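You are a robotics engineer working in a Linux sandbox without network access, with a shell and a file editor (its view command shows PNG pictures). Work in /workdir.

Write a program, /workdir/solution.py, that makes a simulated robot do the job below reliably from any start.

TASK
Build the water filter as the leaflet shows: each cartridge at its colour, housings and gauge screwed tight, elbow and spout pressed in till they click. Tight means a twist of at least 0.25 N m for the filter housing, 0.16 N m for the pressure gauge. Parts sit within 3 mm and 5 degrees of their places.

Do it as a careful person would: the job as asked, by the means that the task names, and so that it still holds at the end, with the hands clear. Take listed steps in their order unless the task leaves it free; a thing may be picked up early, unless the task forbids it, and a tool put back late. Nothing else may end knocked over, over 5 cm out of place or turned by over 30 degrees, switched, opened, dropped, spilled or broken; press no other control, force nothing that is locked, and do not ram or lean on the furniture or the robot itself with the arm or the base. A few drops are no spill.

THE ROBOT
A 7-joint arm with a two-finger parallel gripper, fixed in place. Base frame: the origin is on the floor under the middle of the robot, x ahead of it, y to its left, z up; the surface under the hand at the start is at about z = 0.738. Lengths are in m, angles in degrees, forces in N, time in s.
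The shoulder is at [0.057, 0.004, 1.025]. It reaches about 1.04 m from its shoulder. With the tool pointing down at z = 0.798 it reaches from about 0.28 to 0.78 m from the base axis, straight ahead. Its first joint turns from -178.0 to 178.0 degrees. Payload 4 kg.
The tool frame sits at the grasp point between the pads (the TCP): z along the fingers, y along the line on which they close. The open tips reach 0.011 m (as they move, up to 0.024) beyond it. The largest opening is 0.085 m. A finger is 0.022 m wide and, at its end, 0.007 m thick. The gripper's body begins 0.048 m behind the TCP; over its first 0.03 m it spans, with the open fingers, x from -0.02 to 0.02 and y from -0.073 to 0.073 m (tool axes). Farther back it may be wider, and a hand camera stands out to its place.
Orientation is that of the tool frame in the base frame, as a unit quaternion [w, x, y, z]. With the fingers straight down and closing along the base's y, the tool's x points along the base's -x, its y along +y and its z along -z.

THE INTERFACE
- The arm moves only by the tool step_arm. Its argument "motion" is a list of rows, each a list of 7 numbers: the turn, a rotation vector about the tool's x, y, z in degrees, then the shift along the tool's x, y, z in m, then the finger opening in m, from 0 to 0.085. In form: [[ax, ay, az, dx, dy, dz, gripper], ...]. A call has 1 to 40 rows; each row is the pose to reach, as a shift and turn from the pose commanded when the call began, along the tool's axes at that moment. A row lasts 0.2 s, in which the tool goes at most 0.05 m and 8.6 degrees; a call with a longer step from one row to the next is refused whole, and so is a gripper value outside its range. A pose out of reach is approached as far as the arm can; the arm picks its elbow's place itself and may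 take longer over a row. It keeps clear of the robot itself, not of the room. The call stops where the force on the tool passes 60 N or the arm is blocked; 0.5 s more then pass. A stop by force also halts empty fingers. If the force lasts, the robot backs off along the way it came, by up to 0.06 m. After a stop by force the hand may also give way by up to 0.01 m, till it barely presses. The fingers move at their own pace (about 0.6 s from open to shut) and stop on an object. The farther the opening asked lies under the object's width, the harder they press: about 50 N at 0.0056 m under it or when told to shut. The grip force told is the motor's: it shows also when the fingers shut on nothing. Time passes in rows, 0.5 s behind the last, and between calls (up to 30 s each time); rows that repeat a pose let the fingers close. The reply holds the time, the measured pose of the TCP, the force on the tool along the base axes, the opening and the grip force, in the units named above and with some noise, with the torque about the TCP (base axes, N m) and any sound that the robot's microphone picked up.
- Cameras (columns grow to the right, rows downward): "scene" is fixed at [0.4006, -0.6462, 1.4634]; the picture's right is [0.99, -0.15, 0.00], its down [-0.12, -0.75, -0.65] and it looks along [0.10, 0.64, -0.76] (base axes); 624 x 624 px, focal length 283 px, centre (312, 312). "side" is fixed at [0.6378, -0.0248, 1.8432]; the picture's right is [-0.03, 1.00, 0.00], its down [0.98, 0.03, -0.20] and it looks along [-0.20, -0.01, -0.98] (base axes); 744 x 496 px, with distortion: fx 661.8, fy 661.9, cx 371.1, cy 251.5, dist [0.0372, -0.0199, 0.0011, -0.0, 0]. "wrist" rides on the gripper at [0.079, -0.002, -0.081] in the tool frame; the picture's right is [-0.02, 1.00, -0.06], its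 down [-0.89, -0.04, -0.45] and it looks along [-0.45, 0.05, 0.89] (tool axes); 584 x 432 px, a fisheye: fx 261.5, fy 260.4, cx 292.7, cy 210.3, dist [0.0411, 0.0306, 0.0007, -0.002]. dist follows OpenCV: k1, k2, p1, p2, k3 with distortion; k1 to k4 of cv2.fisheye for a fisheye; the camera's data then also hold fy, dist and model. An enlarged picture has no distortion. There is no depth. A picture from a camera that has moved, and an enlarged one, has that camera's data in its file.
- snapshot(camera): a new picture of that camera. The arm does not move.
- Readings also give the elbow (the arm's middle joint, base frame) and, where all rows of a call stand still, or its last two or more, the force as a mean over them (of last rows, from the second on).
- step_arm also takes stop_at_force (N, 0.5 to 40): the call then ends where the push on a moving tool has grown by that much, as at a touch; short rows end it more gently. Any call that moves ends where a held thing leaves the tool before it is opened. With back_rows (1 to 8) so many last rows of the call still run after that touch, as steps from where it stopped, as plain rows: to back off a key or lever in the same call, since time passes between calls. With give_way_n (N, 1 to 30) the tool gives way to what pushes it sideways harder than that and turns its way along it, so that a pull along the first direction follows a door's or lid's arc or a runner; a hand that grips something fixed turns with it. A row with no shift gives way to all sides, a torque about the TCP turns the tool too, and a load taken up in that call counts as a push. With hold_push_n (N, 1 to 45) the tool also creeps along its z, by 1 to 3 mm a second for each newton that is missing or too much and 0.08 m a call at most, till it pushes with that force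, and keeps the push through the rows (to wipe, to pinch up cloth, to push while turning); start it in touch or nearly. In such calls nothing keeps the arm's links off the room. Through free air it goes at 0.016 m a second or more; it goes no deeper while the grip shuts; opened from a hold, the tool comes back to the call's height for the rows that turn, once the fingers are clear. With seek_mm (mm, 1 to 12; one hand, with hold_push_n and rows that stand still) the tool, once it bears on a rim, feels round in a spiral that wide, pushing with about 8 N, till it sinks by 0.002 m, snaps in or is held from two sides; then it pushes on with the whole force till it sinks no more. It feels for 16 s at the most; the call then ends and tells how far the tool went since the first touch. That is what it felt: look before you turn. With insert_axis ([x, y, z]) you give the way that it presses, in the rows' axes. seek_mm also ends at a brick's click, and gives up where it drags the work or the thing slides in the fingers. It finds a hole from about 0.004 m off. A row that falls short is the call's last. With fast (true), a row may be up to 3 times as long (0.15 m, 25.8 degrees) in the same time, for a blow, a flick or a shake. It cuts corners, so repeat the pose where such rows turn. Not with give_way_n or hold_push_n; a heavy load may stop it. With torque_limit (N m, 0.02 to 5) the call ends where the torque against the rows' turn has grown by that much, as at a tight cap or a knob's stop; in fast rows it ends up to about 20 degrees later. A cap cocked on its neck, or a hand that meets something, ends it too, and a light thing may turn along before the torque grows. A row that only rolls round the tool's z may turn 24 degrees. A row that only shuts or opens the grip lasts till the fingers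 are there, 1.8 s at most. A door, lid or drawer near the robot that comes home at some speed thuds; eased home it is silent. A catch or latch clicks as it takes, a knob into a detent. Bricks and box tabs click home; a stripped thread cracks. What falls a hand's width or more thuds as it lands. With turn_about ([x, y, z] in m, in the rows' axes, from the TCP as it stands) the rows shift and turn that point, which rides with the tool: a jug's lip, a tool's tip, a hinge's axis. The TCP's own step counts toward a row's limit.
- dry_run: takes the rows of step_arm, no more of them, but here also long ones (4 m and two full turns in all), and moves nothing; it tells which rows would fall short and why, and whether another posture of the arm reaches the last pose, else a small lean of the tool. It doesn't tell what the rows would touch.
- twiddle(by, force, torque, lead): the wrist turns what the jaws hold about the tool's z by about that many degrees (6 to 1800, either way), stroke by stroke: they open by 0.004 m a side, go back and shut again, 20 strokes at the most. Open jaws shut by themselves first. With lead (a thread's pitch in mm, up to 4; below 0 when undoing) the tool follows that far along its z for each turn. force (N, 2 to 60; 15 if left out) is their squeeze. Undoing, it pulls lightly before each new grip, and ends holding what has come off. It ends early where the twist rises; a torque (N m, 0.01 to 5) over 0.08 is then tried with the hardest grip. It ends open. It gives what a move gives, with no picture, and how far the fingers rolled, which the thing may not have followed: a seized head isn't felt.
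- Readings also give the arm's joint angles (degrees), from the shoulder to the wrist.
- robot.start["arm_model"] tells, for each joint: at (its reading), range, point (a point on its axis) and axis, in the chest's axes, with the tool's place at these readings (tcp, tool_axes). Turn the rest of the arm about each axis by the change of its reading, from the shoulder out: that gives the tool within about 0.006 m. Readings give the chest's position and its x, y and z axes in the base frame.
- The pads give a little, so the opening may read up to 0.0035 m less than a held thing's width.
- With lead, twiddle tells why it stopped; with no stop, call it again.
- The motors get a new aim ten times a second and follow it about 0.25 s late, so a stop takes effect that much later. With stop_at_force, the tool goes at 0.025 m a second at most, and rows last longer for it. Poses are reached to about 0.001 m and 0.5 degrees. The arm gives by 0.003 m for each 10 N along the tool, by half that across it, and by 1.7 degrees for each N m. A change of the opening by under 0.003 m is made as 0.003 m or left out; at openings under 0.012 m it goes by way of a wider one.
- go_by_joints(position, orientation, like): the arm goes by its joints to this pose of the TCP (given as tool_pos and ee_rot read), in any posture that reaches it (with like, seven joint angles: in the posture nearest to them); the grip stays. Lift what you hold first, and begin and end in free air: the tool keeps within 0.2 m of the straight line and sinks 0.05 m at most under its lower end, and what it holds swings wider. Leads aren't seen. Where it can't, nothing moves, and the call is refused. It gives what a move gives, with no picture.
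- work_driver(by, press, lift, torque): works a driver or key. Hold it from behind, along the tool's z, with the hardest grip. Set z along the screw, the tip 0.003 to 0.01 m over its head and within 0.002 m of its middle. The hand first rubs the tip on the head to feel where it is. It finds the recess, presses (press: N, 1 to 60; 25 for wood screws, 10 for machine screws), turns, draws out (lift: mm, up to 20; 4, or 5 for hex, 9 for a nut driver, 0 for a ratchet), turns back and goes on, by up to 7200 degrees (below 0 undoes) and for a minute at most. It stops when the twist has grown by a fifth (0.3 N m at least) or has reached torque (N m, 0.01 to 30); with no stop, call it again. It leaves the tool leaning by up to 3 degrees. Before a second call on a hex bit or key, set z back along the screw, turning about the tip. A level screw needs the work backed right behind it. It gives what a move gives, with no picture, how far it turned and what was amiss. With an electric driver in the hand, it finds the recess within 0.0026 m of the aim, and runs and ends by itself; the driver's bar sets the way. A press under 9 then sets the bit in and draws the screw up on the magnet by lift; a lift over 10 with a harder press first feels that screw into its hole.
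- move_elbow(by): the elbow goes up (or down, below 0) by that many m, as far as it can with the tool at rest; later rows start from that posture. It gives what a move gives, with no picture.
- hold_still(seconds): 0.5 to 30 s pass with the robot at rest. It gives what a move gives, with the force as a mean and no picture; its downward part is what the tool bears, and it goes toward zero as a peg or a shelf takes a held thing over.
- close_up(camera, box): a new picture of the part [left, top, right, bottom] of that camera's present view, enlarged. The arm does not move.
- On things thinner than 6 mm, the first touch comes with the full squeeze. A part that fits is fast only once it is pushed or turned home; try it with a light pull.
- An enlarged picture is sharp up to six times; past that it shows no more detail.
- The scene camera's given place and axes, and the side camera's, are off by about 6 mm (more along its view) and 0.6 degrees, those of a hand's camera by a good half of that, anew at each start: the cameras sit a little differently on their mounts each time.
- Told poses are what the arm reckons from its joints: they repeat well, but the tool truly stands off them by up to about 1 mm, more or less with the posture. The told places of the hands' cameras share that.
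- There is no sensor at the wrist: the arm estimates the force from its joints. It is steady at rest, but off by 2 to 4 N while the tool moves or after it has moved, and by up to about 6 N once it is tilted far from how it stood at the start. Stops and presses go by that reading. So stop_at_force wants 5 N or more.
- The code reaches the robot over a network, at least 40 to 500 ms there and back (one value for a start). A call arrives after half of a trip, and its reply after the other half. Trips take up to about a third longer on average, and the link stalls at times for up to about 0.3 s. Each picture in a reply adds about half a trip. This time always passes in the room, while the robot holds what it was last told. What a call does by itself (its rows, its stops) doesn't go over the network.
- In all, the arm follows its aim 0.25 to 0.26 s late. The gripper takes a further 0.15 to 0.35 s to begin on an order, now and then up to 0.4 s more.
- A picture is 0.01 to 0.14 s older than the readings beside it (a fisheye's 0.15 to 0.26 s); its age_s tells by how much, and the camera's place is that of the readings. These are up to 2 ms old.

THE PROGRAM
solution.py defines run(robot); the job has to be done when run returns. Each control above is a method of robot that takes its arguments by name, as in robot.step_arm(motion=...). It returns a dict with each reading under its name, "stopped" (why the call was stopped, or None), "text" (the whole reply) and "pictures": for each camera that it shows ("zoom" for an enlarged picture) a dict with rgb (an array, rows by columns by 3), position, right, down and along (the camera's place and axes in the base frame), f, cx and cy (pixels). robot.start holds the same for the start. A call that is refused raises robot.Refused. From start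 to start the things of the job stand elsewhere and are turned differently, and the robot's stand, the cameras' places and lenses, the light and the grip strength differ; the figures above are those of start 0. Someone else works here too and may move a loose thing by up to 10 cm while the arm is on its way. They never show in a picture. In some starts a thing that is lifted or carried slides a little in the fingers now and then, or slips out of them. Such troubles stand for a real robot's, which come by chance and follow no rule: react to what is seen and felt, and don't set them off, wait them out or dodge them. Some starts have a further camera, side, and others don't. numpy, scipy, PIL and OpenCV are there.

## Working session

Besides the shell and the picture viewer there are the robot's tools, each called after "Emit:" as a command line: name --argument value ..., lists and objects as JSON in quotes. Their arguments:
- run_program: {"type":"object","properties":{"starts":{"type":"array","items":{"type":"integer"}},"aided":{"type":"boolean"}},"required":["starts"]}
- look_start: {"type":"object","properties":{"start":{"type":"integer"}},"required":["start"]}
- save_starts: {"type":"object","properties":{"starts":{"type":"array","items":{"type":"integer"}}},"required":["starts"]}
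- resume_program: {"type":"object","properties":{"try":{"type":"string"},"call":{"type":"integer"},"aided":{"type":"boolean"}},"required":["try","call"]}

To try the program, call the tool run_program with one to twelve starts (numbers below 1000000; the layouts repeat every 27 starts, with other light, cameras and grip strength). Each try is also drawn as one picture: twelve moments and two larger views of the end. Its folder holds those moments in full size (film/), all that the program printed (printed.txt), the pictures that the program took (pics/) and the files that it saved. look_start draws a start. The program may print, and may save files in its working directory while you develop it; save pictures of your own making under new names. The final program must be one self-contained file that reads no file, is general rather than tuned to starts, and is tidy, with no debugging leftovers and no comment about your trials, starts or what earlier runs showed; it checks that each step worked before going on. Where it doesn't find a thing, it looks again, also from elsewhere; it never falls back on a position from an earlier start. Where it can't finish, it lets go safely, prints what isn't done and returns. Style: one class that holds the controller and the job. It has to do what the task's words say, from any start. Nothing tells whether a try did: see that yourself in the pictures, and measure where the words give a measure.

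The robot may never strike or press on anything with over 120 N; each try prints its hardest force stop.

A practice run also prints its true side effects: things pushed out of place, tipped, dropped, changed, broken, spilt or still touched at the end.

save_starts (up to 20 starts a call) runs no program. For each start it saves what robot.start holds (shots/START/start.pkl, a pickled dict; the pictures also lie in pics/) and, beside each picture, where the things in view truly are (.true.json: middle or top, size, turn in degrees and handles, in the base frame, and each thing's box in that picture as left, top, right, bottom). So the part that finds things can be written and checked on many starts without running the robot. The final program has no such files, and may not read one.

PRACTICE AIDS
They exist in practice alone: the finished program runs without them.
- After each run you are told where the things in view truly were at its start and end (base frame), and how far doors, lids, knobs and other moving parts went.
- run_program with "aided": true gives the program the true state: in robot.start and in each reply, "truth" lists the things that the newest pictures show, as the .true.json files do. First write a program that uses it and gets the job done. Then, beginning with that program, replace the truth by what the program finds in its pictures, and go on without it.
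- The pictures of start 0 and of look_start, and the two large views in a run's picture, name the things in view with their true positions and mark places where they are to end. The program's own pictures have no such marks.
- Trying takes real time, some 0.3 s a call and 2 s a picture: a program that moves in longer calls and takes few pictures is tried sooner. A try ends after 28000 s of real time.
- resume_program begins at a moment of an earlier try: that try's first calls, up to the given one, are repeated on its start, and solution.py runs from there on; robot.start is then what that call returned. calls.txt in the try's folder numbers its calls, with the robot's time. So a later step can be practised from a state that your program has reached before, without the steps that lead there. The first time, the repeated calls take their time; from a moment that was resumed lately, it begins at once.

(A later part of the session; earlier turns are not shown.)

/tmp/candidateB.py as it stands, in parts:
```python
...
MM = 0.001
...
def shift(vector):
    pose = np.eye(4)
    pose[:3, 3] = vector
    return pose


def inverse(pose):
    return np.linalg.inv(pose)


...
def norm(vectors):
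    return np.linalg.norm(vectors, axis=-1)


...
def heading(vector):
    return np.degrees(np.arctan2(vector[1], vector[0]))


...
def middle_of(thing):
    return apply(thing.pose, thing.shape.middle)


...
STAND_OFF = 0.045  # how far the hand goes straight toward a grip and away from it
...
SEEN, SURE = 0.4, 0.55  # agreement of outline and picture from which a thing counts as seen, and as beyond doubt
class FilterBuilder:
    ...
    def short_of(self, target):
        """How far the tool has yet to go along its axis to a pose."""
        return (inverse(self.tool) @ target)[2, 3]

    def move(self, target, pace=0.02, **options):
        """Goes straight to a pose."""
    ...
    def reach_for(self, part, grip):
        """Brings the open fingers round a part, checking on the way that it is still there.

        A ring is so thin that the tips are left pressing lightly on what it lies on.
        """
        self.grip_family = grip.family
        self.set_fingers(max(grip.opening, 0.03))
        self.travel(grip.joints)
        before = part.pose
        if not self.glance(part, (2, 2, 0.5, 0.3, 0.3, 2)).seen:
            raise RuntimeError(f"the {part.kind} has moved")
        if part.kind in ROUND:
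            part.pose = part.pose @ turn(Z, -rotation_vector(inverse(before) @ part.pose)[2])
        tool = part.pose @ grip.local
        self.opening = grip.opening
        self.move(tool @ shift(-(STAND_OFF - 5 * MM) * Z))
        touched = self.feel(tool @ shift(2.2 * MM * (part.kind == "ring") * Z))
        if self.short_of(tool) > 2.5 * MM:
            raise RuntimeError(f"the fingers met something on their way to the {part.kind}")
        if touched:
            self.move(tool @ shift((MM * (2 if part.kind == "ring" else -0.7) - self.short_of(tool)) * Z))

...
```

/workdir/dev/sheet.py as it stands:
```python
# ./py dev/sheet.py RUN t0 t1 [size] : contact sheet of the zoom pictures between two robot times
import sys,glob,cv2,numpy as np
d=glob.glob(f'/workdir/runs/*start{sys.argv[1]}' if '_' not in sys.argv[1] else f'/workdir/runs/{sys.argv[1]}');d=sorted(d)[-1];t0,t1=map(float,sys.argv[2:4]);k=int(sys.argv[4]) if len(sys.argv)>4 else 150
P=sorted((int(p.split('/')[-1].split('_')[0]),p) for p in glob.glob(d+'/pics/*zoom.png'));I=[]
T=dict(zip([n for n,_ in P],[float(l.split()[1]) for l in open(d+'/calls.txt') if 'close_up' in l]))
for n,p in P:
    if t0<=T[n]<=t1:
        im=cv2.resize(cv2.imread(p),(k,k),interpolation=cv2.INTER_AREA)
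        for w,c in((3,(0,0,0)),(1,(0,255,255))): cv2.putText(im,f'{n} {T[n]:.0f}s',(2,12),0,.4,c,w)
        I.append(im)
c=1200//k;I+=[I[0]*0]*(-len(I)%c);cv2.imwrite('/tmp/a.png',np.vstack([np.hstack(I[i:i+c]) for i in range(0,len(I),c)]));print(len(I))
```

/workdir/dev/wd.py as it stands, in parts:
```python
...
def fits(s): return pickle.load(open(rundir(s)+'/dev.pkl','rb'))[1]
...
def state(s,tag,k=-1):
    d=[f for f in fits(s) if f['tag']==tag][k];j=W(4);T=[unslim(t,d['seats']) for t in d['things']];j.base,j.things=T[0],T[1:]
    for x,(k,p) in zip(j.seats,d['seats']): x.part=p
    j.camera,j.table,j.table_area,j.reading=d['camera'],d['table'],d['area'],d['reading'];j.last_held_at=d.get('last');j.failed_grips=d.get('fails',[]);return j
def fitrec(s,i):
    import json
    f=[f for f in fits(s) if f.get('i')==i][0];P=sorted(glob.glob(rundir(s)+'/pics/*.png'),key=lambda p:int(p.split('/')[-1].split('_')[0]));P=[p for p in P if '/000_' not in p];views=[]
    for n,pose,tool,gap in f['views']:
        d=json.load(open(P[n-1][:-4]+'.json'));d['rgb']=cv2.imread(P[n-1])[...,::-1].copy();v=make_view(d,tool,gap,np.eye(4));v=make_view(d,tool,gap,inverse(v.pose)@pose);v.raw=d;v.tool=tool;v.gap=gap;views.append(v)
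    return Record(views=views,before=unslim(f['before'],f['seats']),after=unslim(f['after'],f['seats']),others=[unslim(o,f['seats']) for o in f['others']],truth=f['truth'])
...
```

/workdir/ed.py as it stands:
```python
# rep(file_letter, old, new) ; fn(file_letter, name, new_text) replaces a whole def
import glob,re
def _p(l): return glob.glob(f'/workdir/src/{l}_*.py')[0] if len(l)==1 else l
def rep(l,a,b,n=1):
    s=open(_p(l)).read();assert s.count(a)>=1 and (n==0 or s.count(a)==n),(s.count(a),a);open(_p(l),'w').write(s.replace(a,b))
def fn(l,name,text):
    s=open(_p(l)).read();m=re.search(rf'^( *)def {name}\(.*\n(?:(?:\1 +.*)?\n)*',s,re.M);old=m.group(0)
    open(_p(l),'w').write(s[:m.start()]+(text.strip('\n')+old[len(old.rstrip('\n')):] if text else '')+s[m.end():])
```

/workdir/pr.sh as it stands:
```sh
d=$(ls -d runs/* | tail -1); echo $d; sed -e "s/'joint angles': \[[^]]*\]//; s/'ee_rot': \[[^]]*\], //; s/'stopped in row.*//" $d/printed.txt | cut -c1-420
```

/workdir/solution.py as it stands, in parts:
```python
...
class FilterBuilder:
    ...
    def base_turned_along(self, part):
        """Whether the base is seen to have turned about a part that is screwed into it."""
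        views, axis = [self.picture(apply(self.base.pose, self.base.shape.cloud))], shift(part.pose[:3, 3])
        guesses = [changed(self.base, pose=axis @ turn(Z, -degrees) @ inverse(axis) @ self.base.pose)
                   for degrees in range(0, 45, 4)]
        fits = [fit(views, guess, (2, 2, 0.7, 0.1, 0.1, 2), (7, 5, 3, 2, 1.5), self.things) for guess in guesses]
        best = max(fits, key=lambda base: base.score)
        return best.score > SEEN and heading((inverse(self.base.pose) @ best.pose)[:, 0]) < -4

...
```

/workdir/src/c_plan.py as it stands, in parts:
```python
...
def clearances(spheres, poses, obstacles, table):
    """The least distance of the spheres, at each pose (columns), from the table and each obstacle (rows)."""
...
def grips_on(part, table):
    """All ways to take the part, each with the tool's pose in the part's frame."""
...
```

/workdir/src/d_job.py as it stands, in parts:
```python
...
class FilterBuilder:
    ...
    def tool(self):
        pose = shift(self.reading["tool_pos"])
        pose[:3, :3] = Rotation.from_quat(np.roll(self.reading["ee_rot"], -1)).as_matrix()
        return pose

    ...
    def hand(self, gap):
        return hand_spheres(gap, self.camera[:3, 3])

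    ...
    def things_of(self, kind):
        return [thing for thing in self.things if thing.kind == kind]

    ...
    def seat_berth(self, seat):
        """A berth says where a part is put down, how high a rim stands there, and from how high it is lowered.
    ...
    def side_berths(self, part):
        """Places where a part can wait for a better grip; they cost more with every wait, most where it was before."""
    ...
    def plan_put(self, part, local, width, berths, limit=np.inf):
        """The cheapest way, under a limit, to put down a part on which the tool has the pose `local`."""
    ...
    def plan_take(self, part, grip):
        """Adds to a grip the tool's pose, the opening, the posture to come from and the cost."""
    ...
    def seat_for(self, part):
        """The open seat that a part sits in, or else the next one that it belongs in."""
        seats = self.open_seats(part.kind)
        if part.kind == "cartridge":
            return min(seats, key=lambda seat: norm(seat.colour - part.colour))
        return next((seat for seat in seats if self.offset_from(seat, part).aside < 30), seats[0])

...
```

```bash
cd /workdir && grep -n " spout\| block" runs/039_start48/log.txt | sed -E 's/ +/ /g' | cut -c1-170 | head -12; cat > /tmp/t5.py <<'EOF'
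exec(open('/workdir/dev/wd.py').read())
last={}
for f in fits('039_start48'):
    for t in f.get('truth') or []:
        if 'spout' in t['name'] or 'block' in t['name']:
            c=np.array(t['centre'])
            if t['name'] not in last or norm(c-last[t['name']])>.003: print(f['tag'],f.get('i'),f.get('t'),t['name'],c);last[t['name']]=c
EOF
./py /tmp/t5.py; sed -n '/^def doubt/,$p' src/b_vision.py | head -60
```

```text
693:1516.5 == next spout
696:1525.1 ODD spout [754.2 24.0 740.4] 0.04 11s
697:1525.1 #110 NOTFOUND spout sc 0.30 moved [0.0 0.0 0.0] [ 0.0 0.0 -0.0] err [117.2 274.0 -16.6] tilt 93.3/104 yaw -95.9/-64.0
698:1525.1 SETBACK RuntimeError: the spout isn't where it was seen < f mount_next mount_next examine examine
714:1588.6 == next spout
717:1613.5 #112 exam spout sc 0.59 moved [ 0.4 -4.8 0.7] [ 1.6 -1.1 2.2] err [ -1.1 -8.2 -15.9] tilt 91.3/104 yaw -86.6/-64.0
718:1613.5 plan spout 31 inf 0.1s
719:1613.5 PUSH spout 1.4 (array([ -7.5, -13.0, 0.0]), array([-0.0, -0.0, -1.0]), array([-19, 57, 0, 57, 0, 64, 79])) 15.6s
727:1654.1 #114 exam spout sc 0.56 moved [ 7.2 15.2 -0.5] [-2.1 1.5 0.0] err [ -0.6 -5.7 -15.7] tilt 92.7/104 yaw -65.4/-64.0
728:1654.1 plan spout 31 inf 0.1s
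729:1654.1 PUSH spout 1.4 (array([ 10.6, -10.6, 0.0]), array([ 0.0, -0.0, -1.0]), array([-20, 46, 0, 84, 0, 49, 155])) 13.8s
737:1700.6 ODD spout [ 647.4 -265.8 741.8] 0.04 10s
prestock None 59.1 swan-neck spout [ 0.661 -0.311  0.817]
prestock None 59.1 fitting block [ 0.578 -0.281  0.745]
prestock None 884.3 swan-neck spout [ 0.637 -0.249  0.757]
prestock None 884.3 fitting block [ 0.576 -0.296  0.745]
exam 116 None swan-neck spout [ 0.657 -0.253  0.756]
load 119 None swan-neck spout [ 0.658 -0.254  0.791]
refit 120 None swan-neck spout [0.517 0.235 0.887]
exam 122 None swan-neck spout [0.516 0.236 0.844]
exam 126 None swan-neck spout [0.523 0.224 0.844]
def doubt(thing):
    return -thing.score * np.sqrt(thing.hint)


def distinct(things):
    """Leaves out the things that overlap one before them."""
    kept = []
    for thing in things:
        if is_possible(thing, kept) and all(norm(middle_of(thing) - middle_of(other)) > 0.03 for other in kept):
            kept.append(thing)
    return kept


def colour_at(views, points):
    """How warm and how light the pictures are at these points, measured against each picture as a whole."""
    def in_view(view):
        colours = sample(view.colours, project(view, points))
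        blue, light = (np.median(tint(colours, channel)) for channel in ("blue", "light"))
        return 2 * blue, np.log((light + 0.02) / np.median(tint(view.colours[view.free > 0], "light")))
    return np.median([in_view(view) for view in views], axis=0)


def colour_of(views, part):
    return colour_at(views, apply(part.pose, 0.7 * part.shape.skin + 0.3 * part.shape.middle))
```

```bash
cd /workdir && ls runs/039_start48/film | tr '\n' ' '; python - <<'EOF'
import cv2,glob,numpy as np
F=sorted(glob.glob('runs/039_start48/film/*.png'))[3:9]
I=[]
for f in F:
    im=cv2.imread(f);h,w=im.shape[:2];c=cv2.resize(im[int(.36*h):int(.8*h),int(.42*w):int(.92*w)],(400,352),interpolation=cv2.INTER_CUBIC);cv2.putText(c,f.split('_')[-1][:-4],(3,15),0,.5,(0,0,255),2);I.append(c)
cv2.imwrite('/tmp/a.png',np.vstack([np.hstack(I[:3]),np.hstack(I[3:])]))
EOF
grep "== next" runs/039_start48/log.txt | tr '\n' ' '
```

```text
00_0s.png 01_41s.png 02_137s.png 03_192s.png 04_311s.png 05_431s.png 06_659s.png 07_910s.png 08_1126s.png 09_1320s.png 10_1632s.png 11_1866s.png  104.8 == next ring  183.3 == next ring  245.7 == next ring  294.2 == next cartridge  349.5 == next cartridge  397.0 == next cartridge  445.2 == next housing  628.2 == next housing  808.0 == next housing  884.3 == next housing 1076.7 == next gauge 1297.8 == next elbow 1516.5 == next spout 1588.6 == next spout 
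```

View /tmp/a.png

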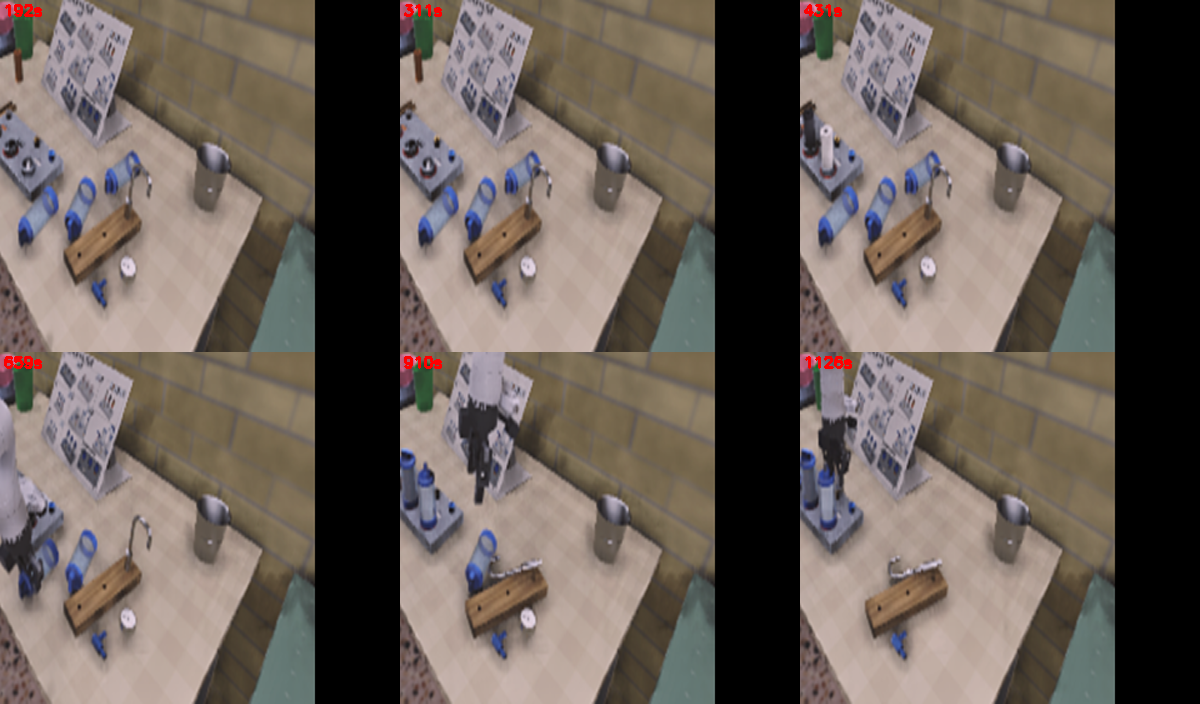

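```bash
cd /workdir && ./py dev/sheet.py 039_start48 808 850 300; f(){ awk -v a=$2 -v b=$3 '$1+0>=a && $1+0<=b' runs/039_start$1/log.txt | sed -E 's/ +/ /g; s/\{.stop_at_force.: /{/; s/stopped in row/r/; s/: the force.*//' | cut -c1-160; }; f 48 827 842; cat > /tmp/t6.py <<'EOF'
exec(open('/workdir/dev/wd.py').read())
j=state('039_start48','next',8);b=j.things_of('block')[0];print(middle_of(b),heading(b.pose[:,0]),b.score,b.scale,b.shape.half*2,j.table)
print([t for t in [f for f in fits('039_start48') if f['tag']=='prestock'][0]['truth'] if 'block' in t['name']])
EOF
./py /tmp/t6.py
```

```text
4
 827.5 .step [ 0.0 0.0 0.0 -0.0 -0.0 40.0 66.2] {8} p [ 528.3 -212.8 775.5] F [-0.4 1.9 -0.4] Tz -0.13 g 66.4 STOP r 9
 827.5 SETBACK RuntimeError: the fingers met something on their way to the housing < f mount_next mount_next take reach_for
 829.9 .step [ 0.0 0.0 0.0 0.0 0.0 0.0 76.4] p [ 528.2 -212.8 775.3] F [0.4 0.9 0.4] Tz 0.04 g 76.4 
 831.5 .step [ 0.0 -0.0 -0.0 -0.0 0.0 -45.0 76.4] p [ 518.4 -218.5 818.8] F [ 3.0 1.3 -2.1] Tz -0.08 g 76.4 
 833.2 .go_b [-33 29 0 94 -17 50 73] p [ 517.7 -219.1 919.6] F [ 0.2 2.1 -1.4] Tz -0.05 g 76.4 
 834.5 .step [ 0.0 0.0 0.0 0.0 0.0 0.0 85.0] p [ 517.4 -219.0 918.7] F [0.9 1.9 0.0] Tz -0.05 g 85.2 
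 839.1 .go_b [47 14 -2 86 0 64 -1] p [ 383.2 367.0 1076.7] F [ 2.1 -0.6 -0.7] Tz 0.07 g 85.2 
[ 0.5772 -0.2812  0.7447] 89.12453220346866 0.0 0.9730037245168938 [0.0584 0.2238 0.0253] 0.732859985246183
[{'name': 'fitting block', 'centre': [0.578, -0.281, 0.745], 'size': [0.058, 0.224, 0.025], 'yaw': -91.0, 'tilt': 0, 'foot_top_z': [0.732, 0.757]}, {'name': 'fitting block', 'centre': [0.578, -0.281, 0.745], 'size': [0.058, 0.224, 0.025], 'yaw': -91.0, 'tilt': 0, 'foot_top_z': [0.732, 0.757]}, {'name': 'fitting block', 'centre': [0.578, -0.281, 0.745], 'size': [0.058, 0.224, 0.025], 'yaw': -91.0, 'tilt': 0, 'foot_top_z': [0.732, 0.757]}, {'name': 'fitting block', 'centre': [0.578, -0.281, 0.745], 'size': [0.058, 0.224, 0.025], 'yaw': -91.0, 'tilt': 0, 'foot_top_z': [0.732, 0.757]}, {'name': 'fitting block', 'centre': [0.578, -0.281, 0.745], 'size': [0.058, 0.224, 0.025], 'yaw': -91.0, 'tilt': 0, 'foot_top_z': [0.732, 0.757]}]
```

View /tmp/a.png

```text
The path /tmp/a.png does not exist. Please provide a valid path.
```

```bash
cd /workdir && ls -la /tmp/a.png /tmp/candidate*.py /tmp/lint.py; ./py dev/sheet.py 039_start48 808 850 300; cp /tmp/a.png dev/sheet48.png; ls -la dev/sheet48.png
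```

```text
-rw-r--r-- 1 agent agent 92417 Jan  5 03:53 /tmp/candidateA.py
-rw-r--r-- 1 agent agent 93317 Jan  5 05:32 /tmp/candidateB.py
-rw-r--r-- 1 agent agent  1281 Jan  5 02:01 /tmp/lint.py
4
-rw-r--r-- 1 agent agent 532027 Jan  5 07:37 dev/sheet48.pngls: cannot access '/tmp/a.png': No such file or directory
```

View /workdir/dev/sheet48.png

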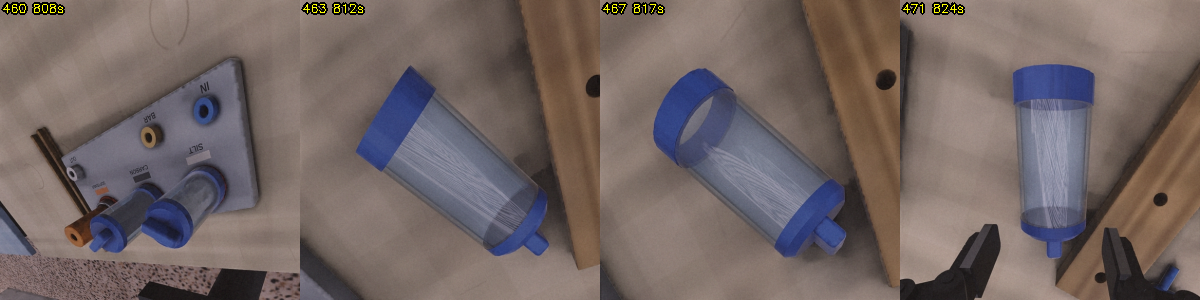

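```bash
cd /workdir && cat > /tmp/t6.py <<'EOF'
exec(open('/workdir/dev/wd.py').read())
j=state('039_start48','next',8);p=j.things_of('housing')[0];p.pose=fitrec('039_start48',67).after.pose
b=j.things_of('block');B=[j.seat_berth(j.seat_for(p)),*j.side_berths(p)]
G=[g for g in (j.plan_take(p,g) for g in grips_on(p,j.table)) if g.cost<np.inf]
for g in sorted(G,key=lambda g:g.cost)[:14]:
    c=clearances(j.hand(g.opening),[g.tool@shift(-k*Z) for k in np.arange(0,.045,.003)],b,j.table)[1].min()
    pl=j.plan_put(p,g.local,g.width,B)
    print(g.family,round(g.cost,1),round(g.opening*1e3),'askew',round(g.tool[2,1],2),'room',round(c*1e3,1),'total',round(g.cost+pl.cost,1))
EOF
./py /tmp/t6.py; grep -c "met something" runs/02[4-9]*/log.txt runs/03[0-9]*/printed.txt | grep -v ":0"
```

```text
(7, 180) 0.3 66 askew -0.0 room 16.6 total 9.1
(7, 0) 0.5 66 askew 0.0 room 16.6 total 9.6
(8, 0) 0.8 66 askew -0.0 room 17.2 total 10.2
(6, 180) 2.0 66 askew 0.0 room 0.3 total 6.3
(5, 180) 2.1 66 askew 0.0 room 0.5 total 4.2
(5, 0) 2.2 66 askew -0.0 room 0.5 total 4.5
(6, 0) 2.2 66 askew -0.0 room 0.3 total 5.2
(4, 180) 3.0 59 askew 0.0 room 1.0 total 4.5
(3, 180) 3.4 59 askew 0.0 room 0.8 total 4.4
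(8, 180) 4.0 66 askew 0.0 room 17.2 total 13.3
(7, 180) 4.3 66 askew 0.26 room 18.8 total 13.1
(7, 180) 4.4 66 askew -0.26 room 16.1 total 13.2
(7, 0) 4.6 66 askew 0.26 room 16.1 total 13.6
(7, 0) 4.9 66 askew -0.26 room 18.8 total 14.0
runs/026_start31/log.txt:2
runs/026_start48/log.txt:1
runs/026_start50/log.txt:2
runs/028_start67/log.txt:1
runs/035_start28/printed.txt:1
runs/039_start48/printed.txt:1
```

```bash
cd /workdir && cat > /tmp/e.py <<'EOF'
from ed import *
rep('d','''return best.score > SEEN and heading((inverse(self.base.pose) @ best.pose)[:, 0]) < -4''','''return best.score > SURE and heading((inverse(self.base.pose) @ best.pose)[:, 0]) < -3''')
rep('d','''        if self.short_of(tool) > 2.5 * MM:
            raise''','''        if self.short_of(tool) > 2.5 * MM:
            self.move(tool @ shift(-STAND_OFF * Z), pace=0.01)
            raise''')
EOF
PYTHONPATH=. python /tmp/e.py; ./mk && python /tmp/lint.py; awk 'length>120' solution.py; mkdir -p dev/keep; cp /tmp/candidate[AB].py dev/keep/; cp solution.py dev/keep/candidateC.py; diff dev/keep/candidateB.py solution.py | grep -c '^[<>]'
```

```text
unused ['run', '__init__']
attrs []
26
```

Emit:
run_program --starts '[1069,1070,1074,1054,1055,1056]'

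```text
start 1069: the program ran to its end; ended at 2043 s after 1006 calls; force stops 0; side effects: none; picture: runs/040_start1069/film.png
truly, at the start (base frame, m): filter base middle [0.597, 0.096, 0.76], turned -9.0 degrees; sealing ring middle [0.508, 0.355, 0.75], turned 50.0 degrees; white cartridge middle [0.459, 0.433, 0.78], turned -3.0 degrees; sealing ring middle [0.59, 0.319, 0.75], turned 61.0 degrees; black cartridge middle [0.702, 0.472, 0.78], turned 110.0 degrees; sealing ring middle [0.673, 0.283, 0.75], turned -97.0 degrees; orange cartridge middle [0.533, 0.428, 0.78], turned -101.0 degrees; filter housing middle [0.424, -0.078, 0.759], turned -55.0 degrees; filter housing middle [0.557, -0.067, 0.759], turned 66.0 degrees; filter housing middle [0.704, -0.249, 0.759], turned 43.0 degrees; pressure gauge middle [0.464, -0.336, 0.751], turned -144.0 degrees; inlet elbow middle [0.356, -0.28, 0.739], turned 6.0 degrees; swan-neck spout middle [0.563, -0.302, 0.816], turned -15.0 degrees; fitting block middle [0.493, -0.249, 0.744], turned -107.0 degrees
truly, at the end (base frame, m): filter base middle [0.595, 0.097, 0.76], turned -11.0 degrees; sealing ring middle [0.696, 0.112, 0.767], turned -42.0 degrees; white cartridge middle [0.507, 0.149, 0.813], turned -23.0 degrees; sealing ring middle [0.601, 0.131, 0.767], turned 32.0 degrees; black cartridge middle [0.601, 0.13, 0.813], turned 25.0 degrees; sealing ring middle [0.507, 0.149, 0.767], turned -82.0 degrees; orange cartridge middle [0.696, 0.111, 0.813], turned -140.0 degrees; filter housing middle [0.507, 0.149, 0.832], turned 124.0 degrees; filter housing middle [0.601, 0.13, 0.832], turned 128.0 degrees; filter housing middle [0.696, 0.111, 0.832], turned 98.0 degrees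; pressure gauge middle [0.539, 0.064, 0.789], turned 48.0 degrees; inlet elbow middle [0.454, 0.081, 0.788], turned -12.0 degrees; swan-neck spout middle [0.702, 0.006, 0.842], turned -11.0 degrees
Setback: the ring slipped out of the fingers
Setback: the ring slipped out of the fingers
Setback: the cartridge slipped out of the fingers
The housing is tight at 0.60 N m.
The housing is tight at 0.80 N m.
The housing is tight at 0.89 N m.
Setback: the gauge has moved
The gauge is tight at 0.71 N m.
The elbow clicked.
The spout clicked.
The filter is built.

start 1070: the program ran to its end; ended at 1544 s after 827 calls; force stops 0; side effects: none; picture: runs/040_start1070/film.png
truly, at the start (base frame, m): filter base middle [0.365, 0.374, 0.761], turned 6.0 degrees; sealing ring middle [0.207, 0.53, 0.752], turned 145.0 degrees; white cartridge middle [0.207, 0.665, 0.78], turned -26.0 degrees; sealing ring middle [0.277, 0.579, 0.752], turned 123.0 degrees; black cartridge middle [0.114, 0.49, 0.78], turned -51.0 degrees; sealing ring middle [0.355, 0.632, 0.752], turned 108.0 degrees; orange cartridge middle [0.317, 0.717, 0.78], turned 115.0 degrees; filter housing middle [0.394, 0.081, 0.759], turned 116.0 degrees; filter housing middle [0.521, 0.129, 0.759], turned -117.0 degrees; filter housing middle [0.615, 0.191, 0.759], turned 110.0 degrees; pressure gauge middle [0.553, 0.063, 0.751], turned 72.0 degrees; inlet elbow middle [0.529, -0.056, 0.74], turned -44.0 degrees; swan-neck spout middle [0.679, 0.051, 0.816], turned 35.0 degrees; seal rest middle [0.279, 0.579, 0.741], turned -55.0 degrees
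truly, at the end (base frame, m): filter base middle [0.365, 0.375, 0.761], turned 6.0 degrees; sealing ring middle [0.267, 0.398, 0.767], turned 145.0 degrees; white cartridge middle [0.266, 0.397, 0.813], turned -38.0 degrees; sealing ring middle [0.361, 0.408, 0.767], turned 109.0 degrees; black cartridge middle [0.361, 0.408, 0.813], turned -85.0 degrees; sealing ring middle [0.456, 0.418, 0.767], turned 109.0 degrees; orange cartridge middle [0.455, 0.419, 0.813], turned 180.0 degrees; filter housing middle [0.361, 0.408, 0.831], turned 115.0 degrees; filter housing middle [0.455, 0.419, 0.831], turned 68.0 degrees; filter housing middle [0.266, 0.398, 0.831], turned 111.0 degrees; pressure gauge middle [0.322, 0.327, 0.789], turned 146.0 degrees; inlet elbow middle [0.237, 0.318, 0.788], turned 6.0 degrees; swan-neck spout middle [0.493, 0.322, 0.842], turned 6.0 degrees; fitting block middle [0.596, 0.028, 0.745], turned -55.0 degrees
The housing is tight at 0.67 N m.
The housing is tight at 0.68 N m.
The housing is tight at 1.13 N m.
The gauge is tight at 0.52 N m.
The elbow clicked.
The spout clicked.
The filter is built.

start 1074: the program ran to its end; ended at 2005 s after 860 calls; force stops 0; side effects: none; picture: runs/040_start1074/film.png
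truly, at the start (base frame, m): filter base middle [0.485, 0.086, 0.761], turned 104.0 degrees; sealing ring middle [0.343, 0.256, 0.749], turned 89.0 degrees; white cartridge middle [0.356, 0.366, 0.781], turned -136.0 degrees; sealing ring middle [0.428, 0.281, 0.749], turned 124.0 degrees; black cartridge middle [0.5, 0.398, 0.781], turned -63.0 degrees; sealing ring middle [0.524, 0.31, 0.749], turned -75.0 degrees; orange cartridge middle [0.646, 0.462, 0.781], turned 126.0 degrees; filter housing middle [0.439, -0.147, 0.759], turned -163.0 degrees; filter housing middle [0.554, -0.195, 0.759], turned -150.0 degrees; filter housing middle [0.727, -0.183, 0.759], turned -179.0 degrees; pressure gauge middle [0.578, -0.371, 0.751], turned -94.0 degrees; inlet elbow middle [0.512, -0.356, 0.739], turned -177.0 degrees; swan-neck spout middle [0.661, -0.311, 0.817], turned -1.0 degrees; fitting block middle [0.578, -0.281, 0.745], turned -91.0 degrees
truly, at the end (base frame, m): filter base middle [0.485, 0.086, 0.761], turned 103.0 degrees; sealing ring middle [0.429, 0.174, 0.767], turned -41.0 degrees; white cartridge middle [0.474, -0.017, 0.814], turned 167.0 degrees; sealing ring middle [0.474, -0.017, 0.767], turned 134.0 degrees; black cartridge middle [0.452, 0.078, 0.814], turned -95.0 degrees; sealing ring middle [0.452, 0.078, 0.767], turned -89.0 degrees; orange cartridge middle [0.429, 0.173, 0.814], turned -105.0 degrees; filter housing middle [0.474, -0.017, 0.833], turned 54.0 degrees; filter housing middle [0.429, 0.173, 0.833], turned -75.0 degrees; filter housing middle [0.452, 0.078, 0.833], turned -112.0 degrees; pressure gauge middle [0.539, 0.049, 0.79], turned -16.0 degrees; inlet elbow middle [0.559, -0.036, 0.789], turned 104.0 degrees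; swan-neck spout middle [0.523, 0.223, 0.844], turned 103.0 degrees
The housing is tight at 0.68 N m.
The housing is tight at 0.64 N m.
Setback: the fingers met something on their way to the housing
The housing is tight at 0.94 N m.
The gauge is tight at 0.51 N m.
The elbow clicked.
The spout clicked.
The filter is built.

start 1054: the program ran to its end; ended at 1595 s after 852 calls; force stops 0; side effects: none; picture: runs/040_start1054/film.png
truly, at the start (base frame, m): filter base middle [0.535, 0.104, 0.77], turned 28.0 degrees; sealing ring middle [0.339, 0.303, 0.758], turned 102.0 degrees; white cartridge middle [0.478, 0.562, 0.792], turned -19.0 degrees; sealing ring middle [0.431, 0.323, 0.758], turned 101.0 degrees; black cartridge middle [0.384, 0.475, 0.792], turned -91.0 degrees; sealing ring middle [0.528, 0.34, 0.758], turned 102.0 degrees; orange cartridge middle [0.393, 0.414, 0.792], turned 167.0 degrees; filter housing middle [0.375, -0.147, 0.768], turned -166.0 degrees; filter housing middle [0.509, -0.099, 0.768], turned -111.0 degrees; filter housing middle [0.675, -0.095, 0.768], turned 160.0 degrees; pressure gauge middle [0.562, -0.36, 0.76], turned -114.0 degrees; inlet elbow middle [0.482, -0.261, 0.747], turned -113.0 degrees; swan-neck spout middle [0.682, -0.305, 0.83], turned -12.0 degrees; seal rest middle [0.431, 0.323, 0.748], turned -79.0 degrees
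truly, at the end (base frame, m): filter base middle [0.535, 0.103, 0.77], turned 28.0 degrees; sealing ring middle [0.61, 0.184, 0.777], turned 76.0 degrees; white cartridge middle [0.426, 0.086, 0.827], turned -59.0 degrees; sealing ring middle [0.426, 0.086, 0.777], turned 70.0 degrees; black cartridge middle [0.519, 0.135, 0.827], turned -159.0 degrees; sealing ring middle [0.518, 0.136, 0.777], turned 69.0 degrees; orange cartridge middle [0.61, 0.184, 0.827], turned 126.0 degrees; filter housing middle [0.426, 0.087, 0.847], turned 28.0 degrees; filter housing middle [0.61, 0.184, 0.847], turned 58.0 degrees; filter housing middle [0.518, 0.135, 0.847], turned 108.0 degrees; pressure gauge middle [0.511, 0.037, 0.802], turned 45.0 degrees; inlet elbow middle [0.429, -0.006, 0.801], turned 28.0 degrees; swan-neck spout middle [0.687, 0.101, 0.859], turned 28.0 degrees
Setback: the housing slipped out of the fingers
Setback: a move was stopped: the held thing left the tool; the commanded pose is now the measured one
The housing is tight at 0.73 N m.
The housing is tight at 0.45 N m.
The housing is tight at 0.64 N m.
The gauge is tight at 0.97 N m.
The elbow clicked.
The spout clicked.
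The filter is built.

start 1055: the program ran to its end; ended at 1455 s after 841 calls; force stops 0; side effects: none; picture: runs/040_start1055/film.png
truly, at the start (base frame, m): filter base middle [0.499, 0.12, 0.77], turned -8.0 degrees; sealing ring middle [0.433, 0.255, 0.76], turned 107.0 degrees; white cartridge middle [0.667, 0.394, 0.79], turned 97.0 degrees; sealing ring middle [0.506, 0.285, 0.76], turned 109.0 degrees; black cartridge middle [0.435, 0.439, 0.79], turned -152.0 degrees; sealing ring middle [0.592, 0.321, 0.76], turned 107.0 degrees; orange cartridge middle [0.737, 0.375, 0.79], turned 38.0 degrees; filter housing middle [0.376, -0.043, 0.768], turned -69.0 degrees; filter housing middle [0.505, -0.07, 0.768], turned 118.0 degrees; filter housing middle [0.681, -0.097, 0.768], turned -57.0 degrees; pressure gauge middle [0.463, -0.219, 0.76], turned -8.0 degrees; inlet elbow middle [0.341, -0.188, 0.748], turned 106.0 degrees; swan-neck spout middle [0.537, -0.326, 0.825], turned -13.0 degrees; fitting block middle [0.464, -0.279, 0.754], turned -103.0 degrees
truly, at the end (base frame, m): filter base middle [0.498, 0.12, 0.77], turned -9.0 degrees; sealing ring middle [0.408, 0.168, 0.776], turned 103.0 degrees; white cartridge middle [0.408, 0.168, 0.822], turned 89.0 degrees; sealing ring middle [0.503, 0.153, 0.776], turned 94.0 degrees; black cartridge middle [0.504, 0.153, 0.822], turned -178.0 degrees; sealing ring middle [0.599, 0.139, 0.776], turned 94.0 degrees; orange cartridge middle [0.599, 0.138, 0.822], turned 18.0 degrees; filter housing middle [0.408, 0.168, 0.841], turned 37.0 degrees; filter housing middle [0.503, 0.153, 0.841], turned -147.0 degrees; filter housing middle [0.599, 0.139, 0.841], turned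 -11.0 degrees; pressure gauge middle [0.444, 0.085, 0.799], turned -79.0 degrees; inlet elbow middle [0.359, 0.098, 0.798], turned -9.0 degrees; swan-neck spout middle [0.61, 0.034, 0.852], turned -9.0 degrees
The housing is tight at 0.79 N m.
The housing is tight at 0.85 N m.
Setback: the housing isn't where it was seen
The housing is tight at 0.79 N m.
The gauge is tight at 1.11 N m.
The elbow clicked.
The spout clicked.
The filter is built.

start 1056: the program ran to its end; ended at 1664 s after 854 calls; force stops 0; side effects: none; picture: runs/040_start1056/film.png
truly, at the start (base frame, m): filter base middle [0.487, 0.219, 0.768], turned 140.0 degrees; sealing ring middle [0.357, 0.471, 0.754], turned -89.0 degrees; white cartridge middle [0.47, 0.585, 0.79], turned -81.0 degrees; sealing ring middle [0.447, 0.472, 0.754], turned 117.0 degrees; black cartridge middle [0.641, 0.568, 0.79], turned -19.0 degrees; sealing ring middle [0.531, 0.479, 0.754], turned 86.0 degrees; orange cartridge middle [0.36, 0.577, 0.79], turned 178.0 degrees; filter housing middle [0.491, -0.008, 0.766], turned 112.0 degrees; filter housing middle [0.647, 0.017, 0.766], turned 89.0 degrees; filter housing middle [0.899, 0.051, 0.766], turned 24.0 degrees; pressure gauge middle [0.598, -0.202, 0.757], turned -173.0 degrees; inlet elbow middle [0.53, -0.222, 0.744], turned 69.0 degrees; swan-neck spout middle [0.689, -0.158, 0.83], turned 6.0 degrees; fitting block middle [0.595, -0.135, 0.751], turned -84.0 degrees
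truly, at the end (base frame, m): filter base middle [0.487, 0.218, 0.768], turned 140.0 degrees; sealing ring middle [0.546, 0.12, 0.775], turned -131.0 degrees; white cartridge middle [0.463, 0.189, 0.827], turned -116.0 degrees; sealing ring middle [0.463, 0.189, 0.775], turned 93.0 degrees; black cartridge middle [0.545, 0.12, 0.827], turned 29.0 degrees; sealing ring middle [0.381, 0.259, 0.775], turned 102.0 degrees; orange cartridge middle [0.381, 0.258, 0.827], turned 155.0 degrees; filter housing middle [0.463, 0.189, 0.847], turned 59.0 degrees; filter housing middle [0.545, 0.12, 0.847], turned -58.0 degrees; filter housing middle [0.381, 0.258, 0.847], turned -77.0 degrees; pressure gauge middle [0.559, 0.22, 0.8], turned -142.0 degrees; inlet elbow middle [0.632, 0.158, 0.799], turned 140.0 degrees; swan-neck spout middle [0.431, 0.364, 0.859], turned 140.0 degrees
Setback: the housing has moved
The housing is tight at 1.21 N m.
The housing is tight at 0.63 N m.
The housing is tight at 0.87 N m.
The gauge is tight at 0.88 N m.
The elbow clicked.
The spout clicked.
The filter is built.
```

```bash
cd /workdir; ./py dev/sheet.py 040_start1056 60 520 120; cp /tmp/a.png dev/sheet.png
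```

```text
60
```

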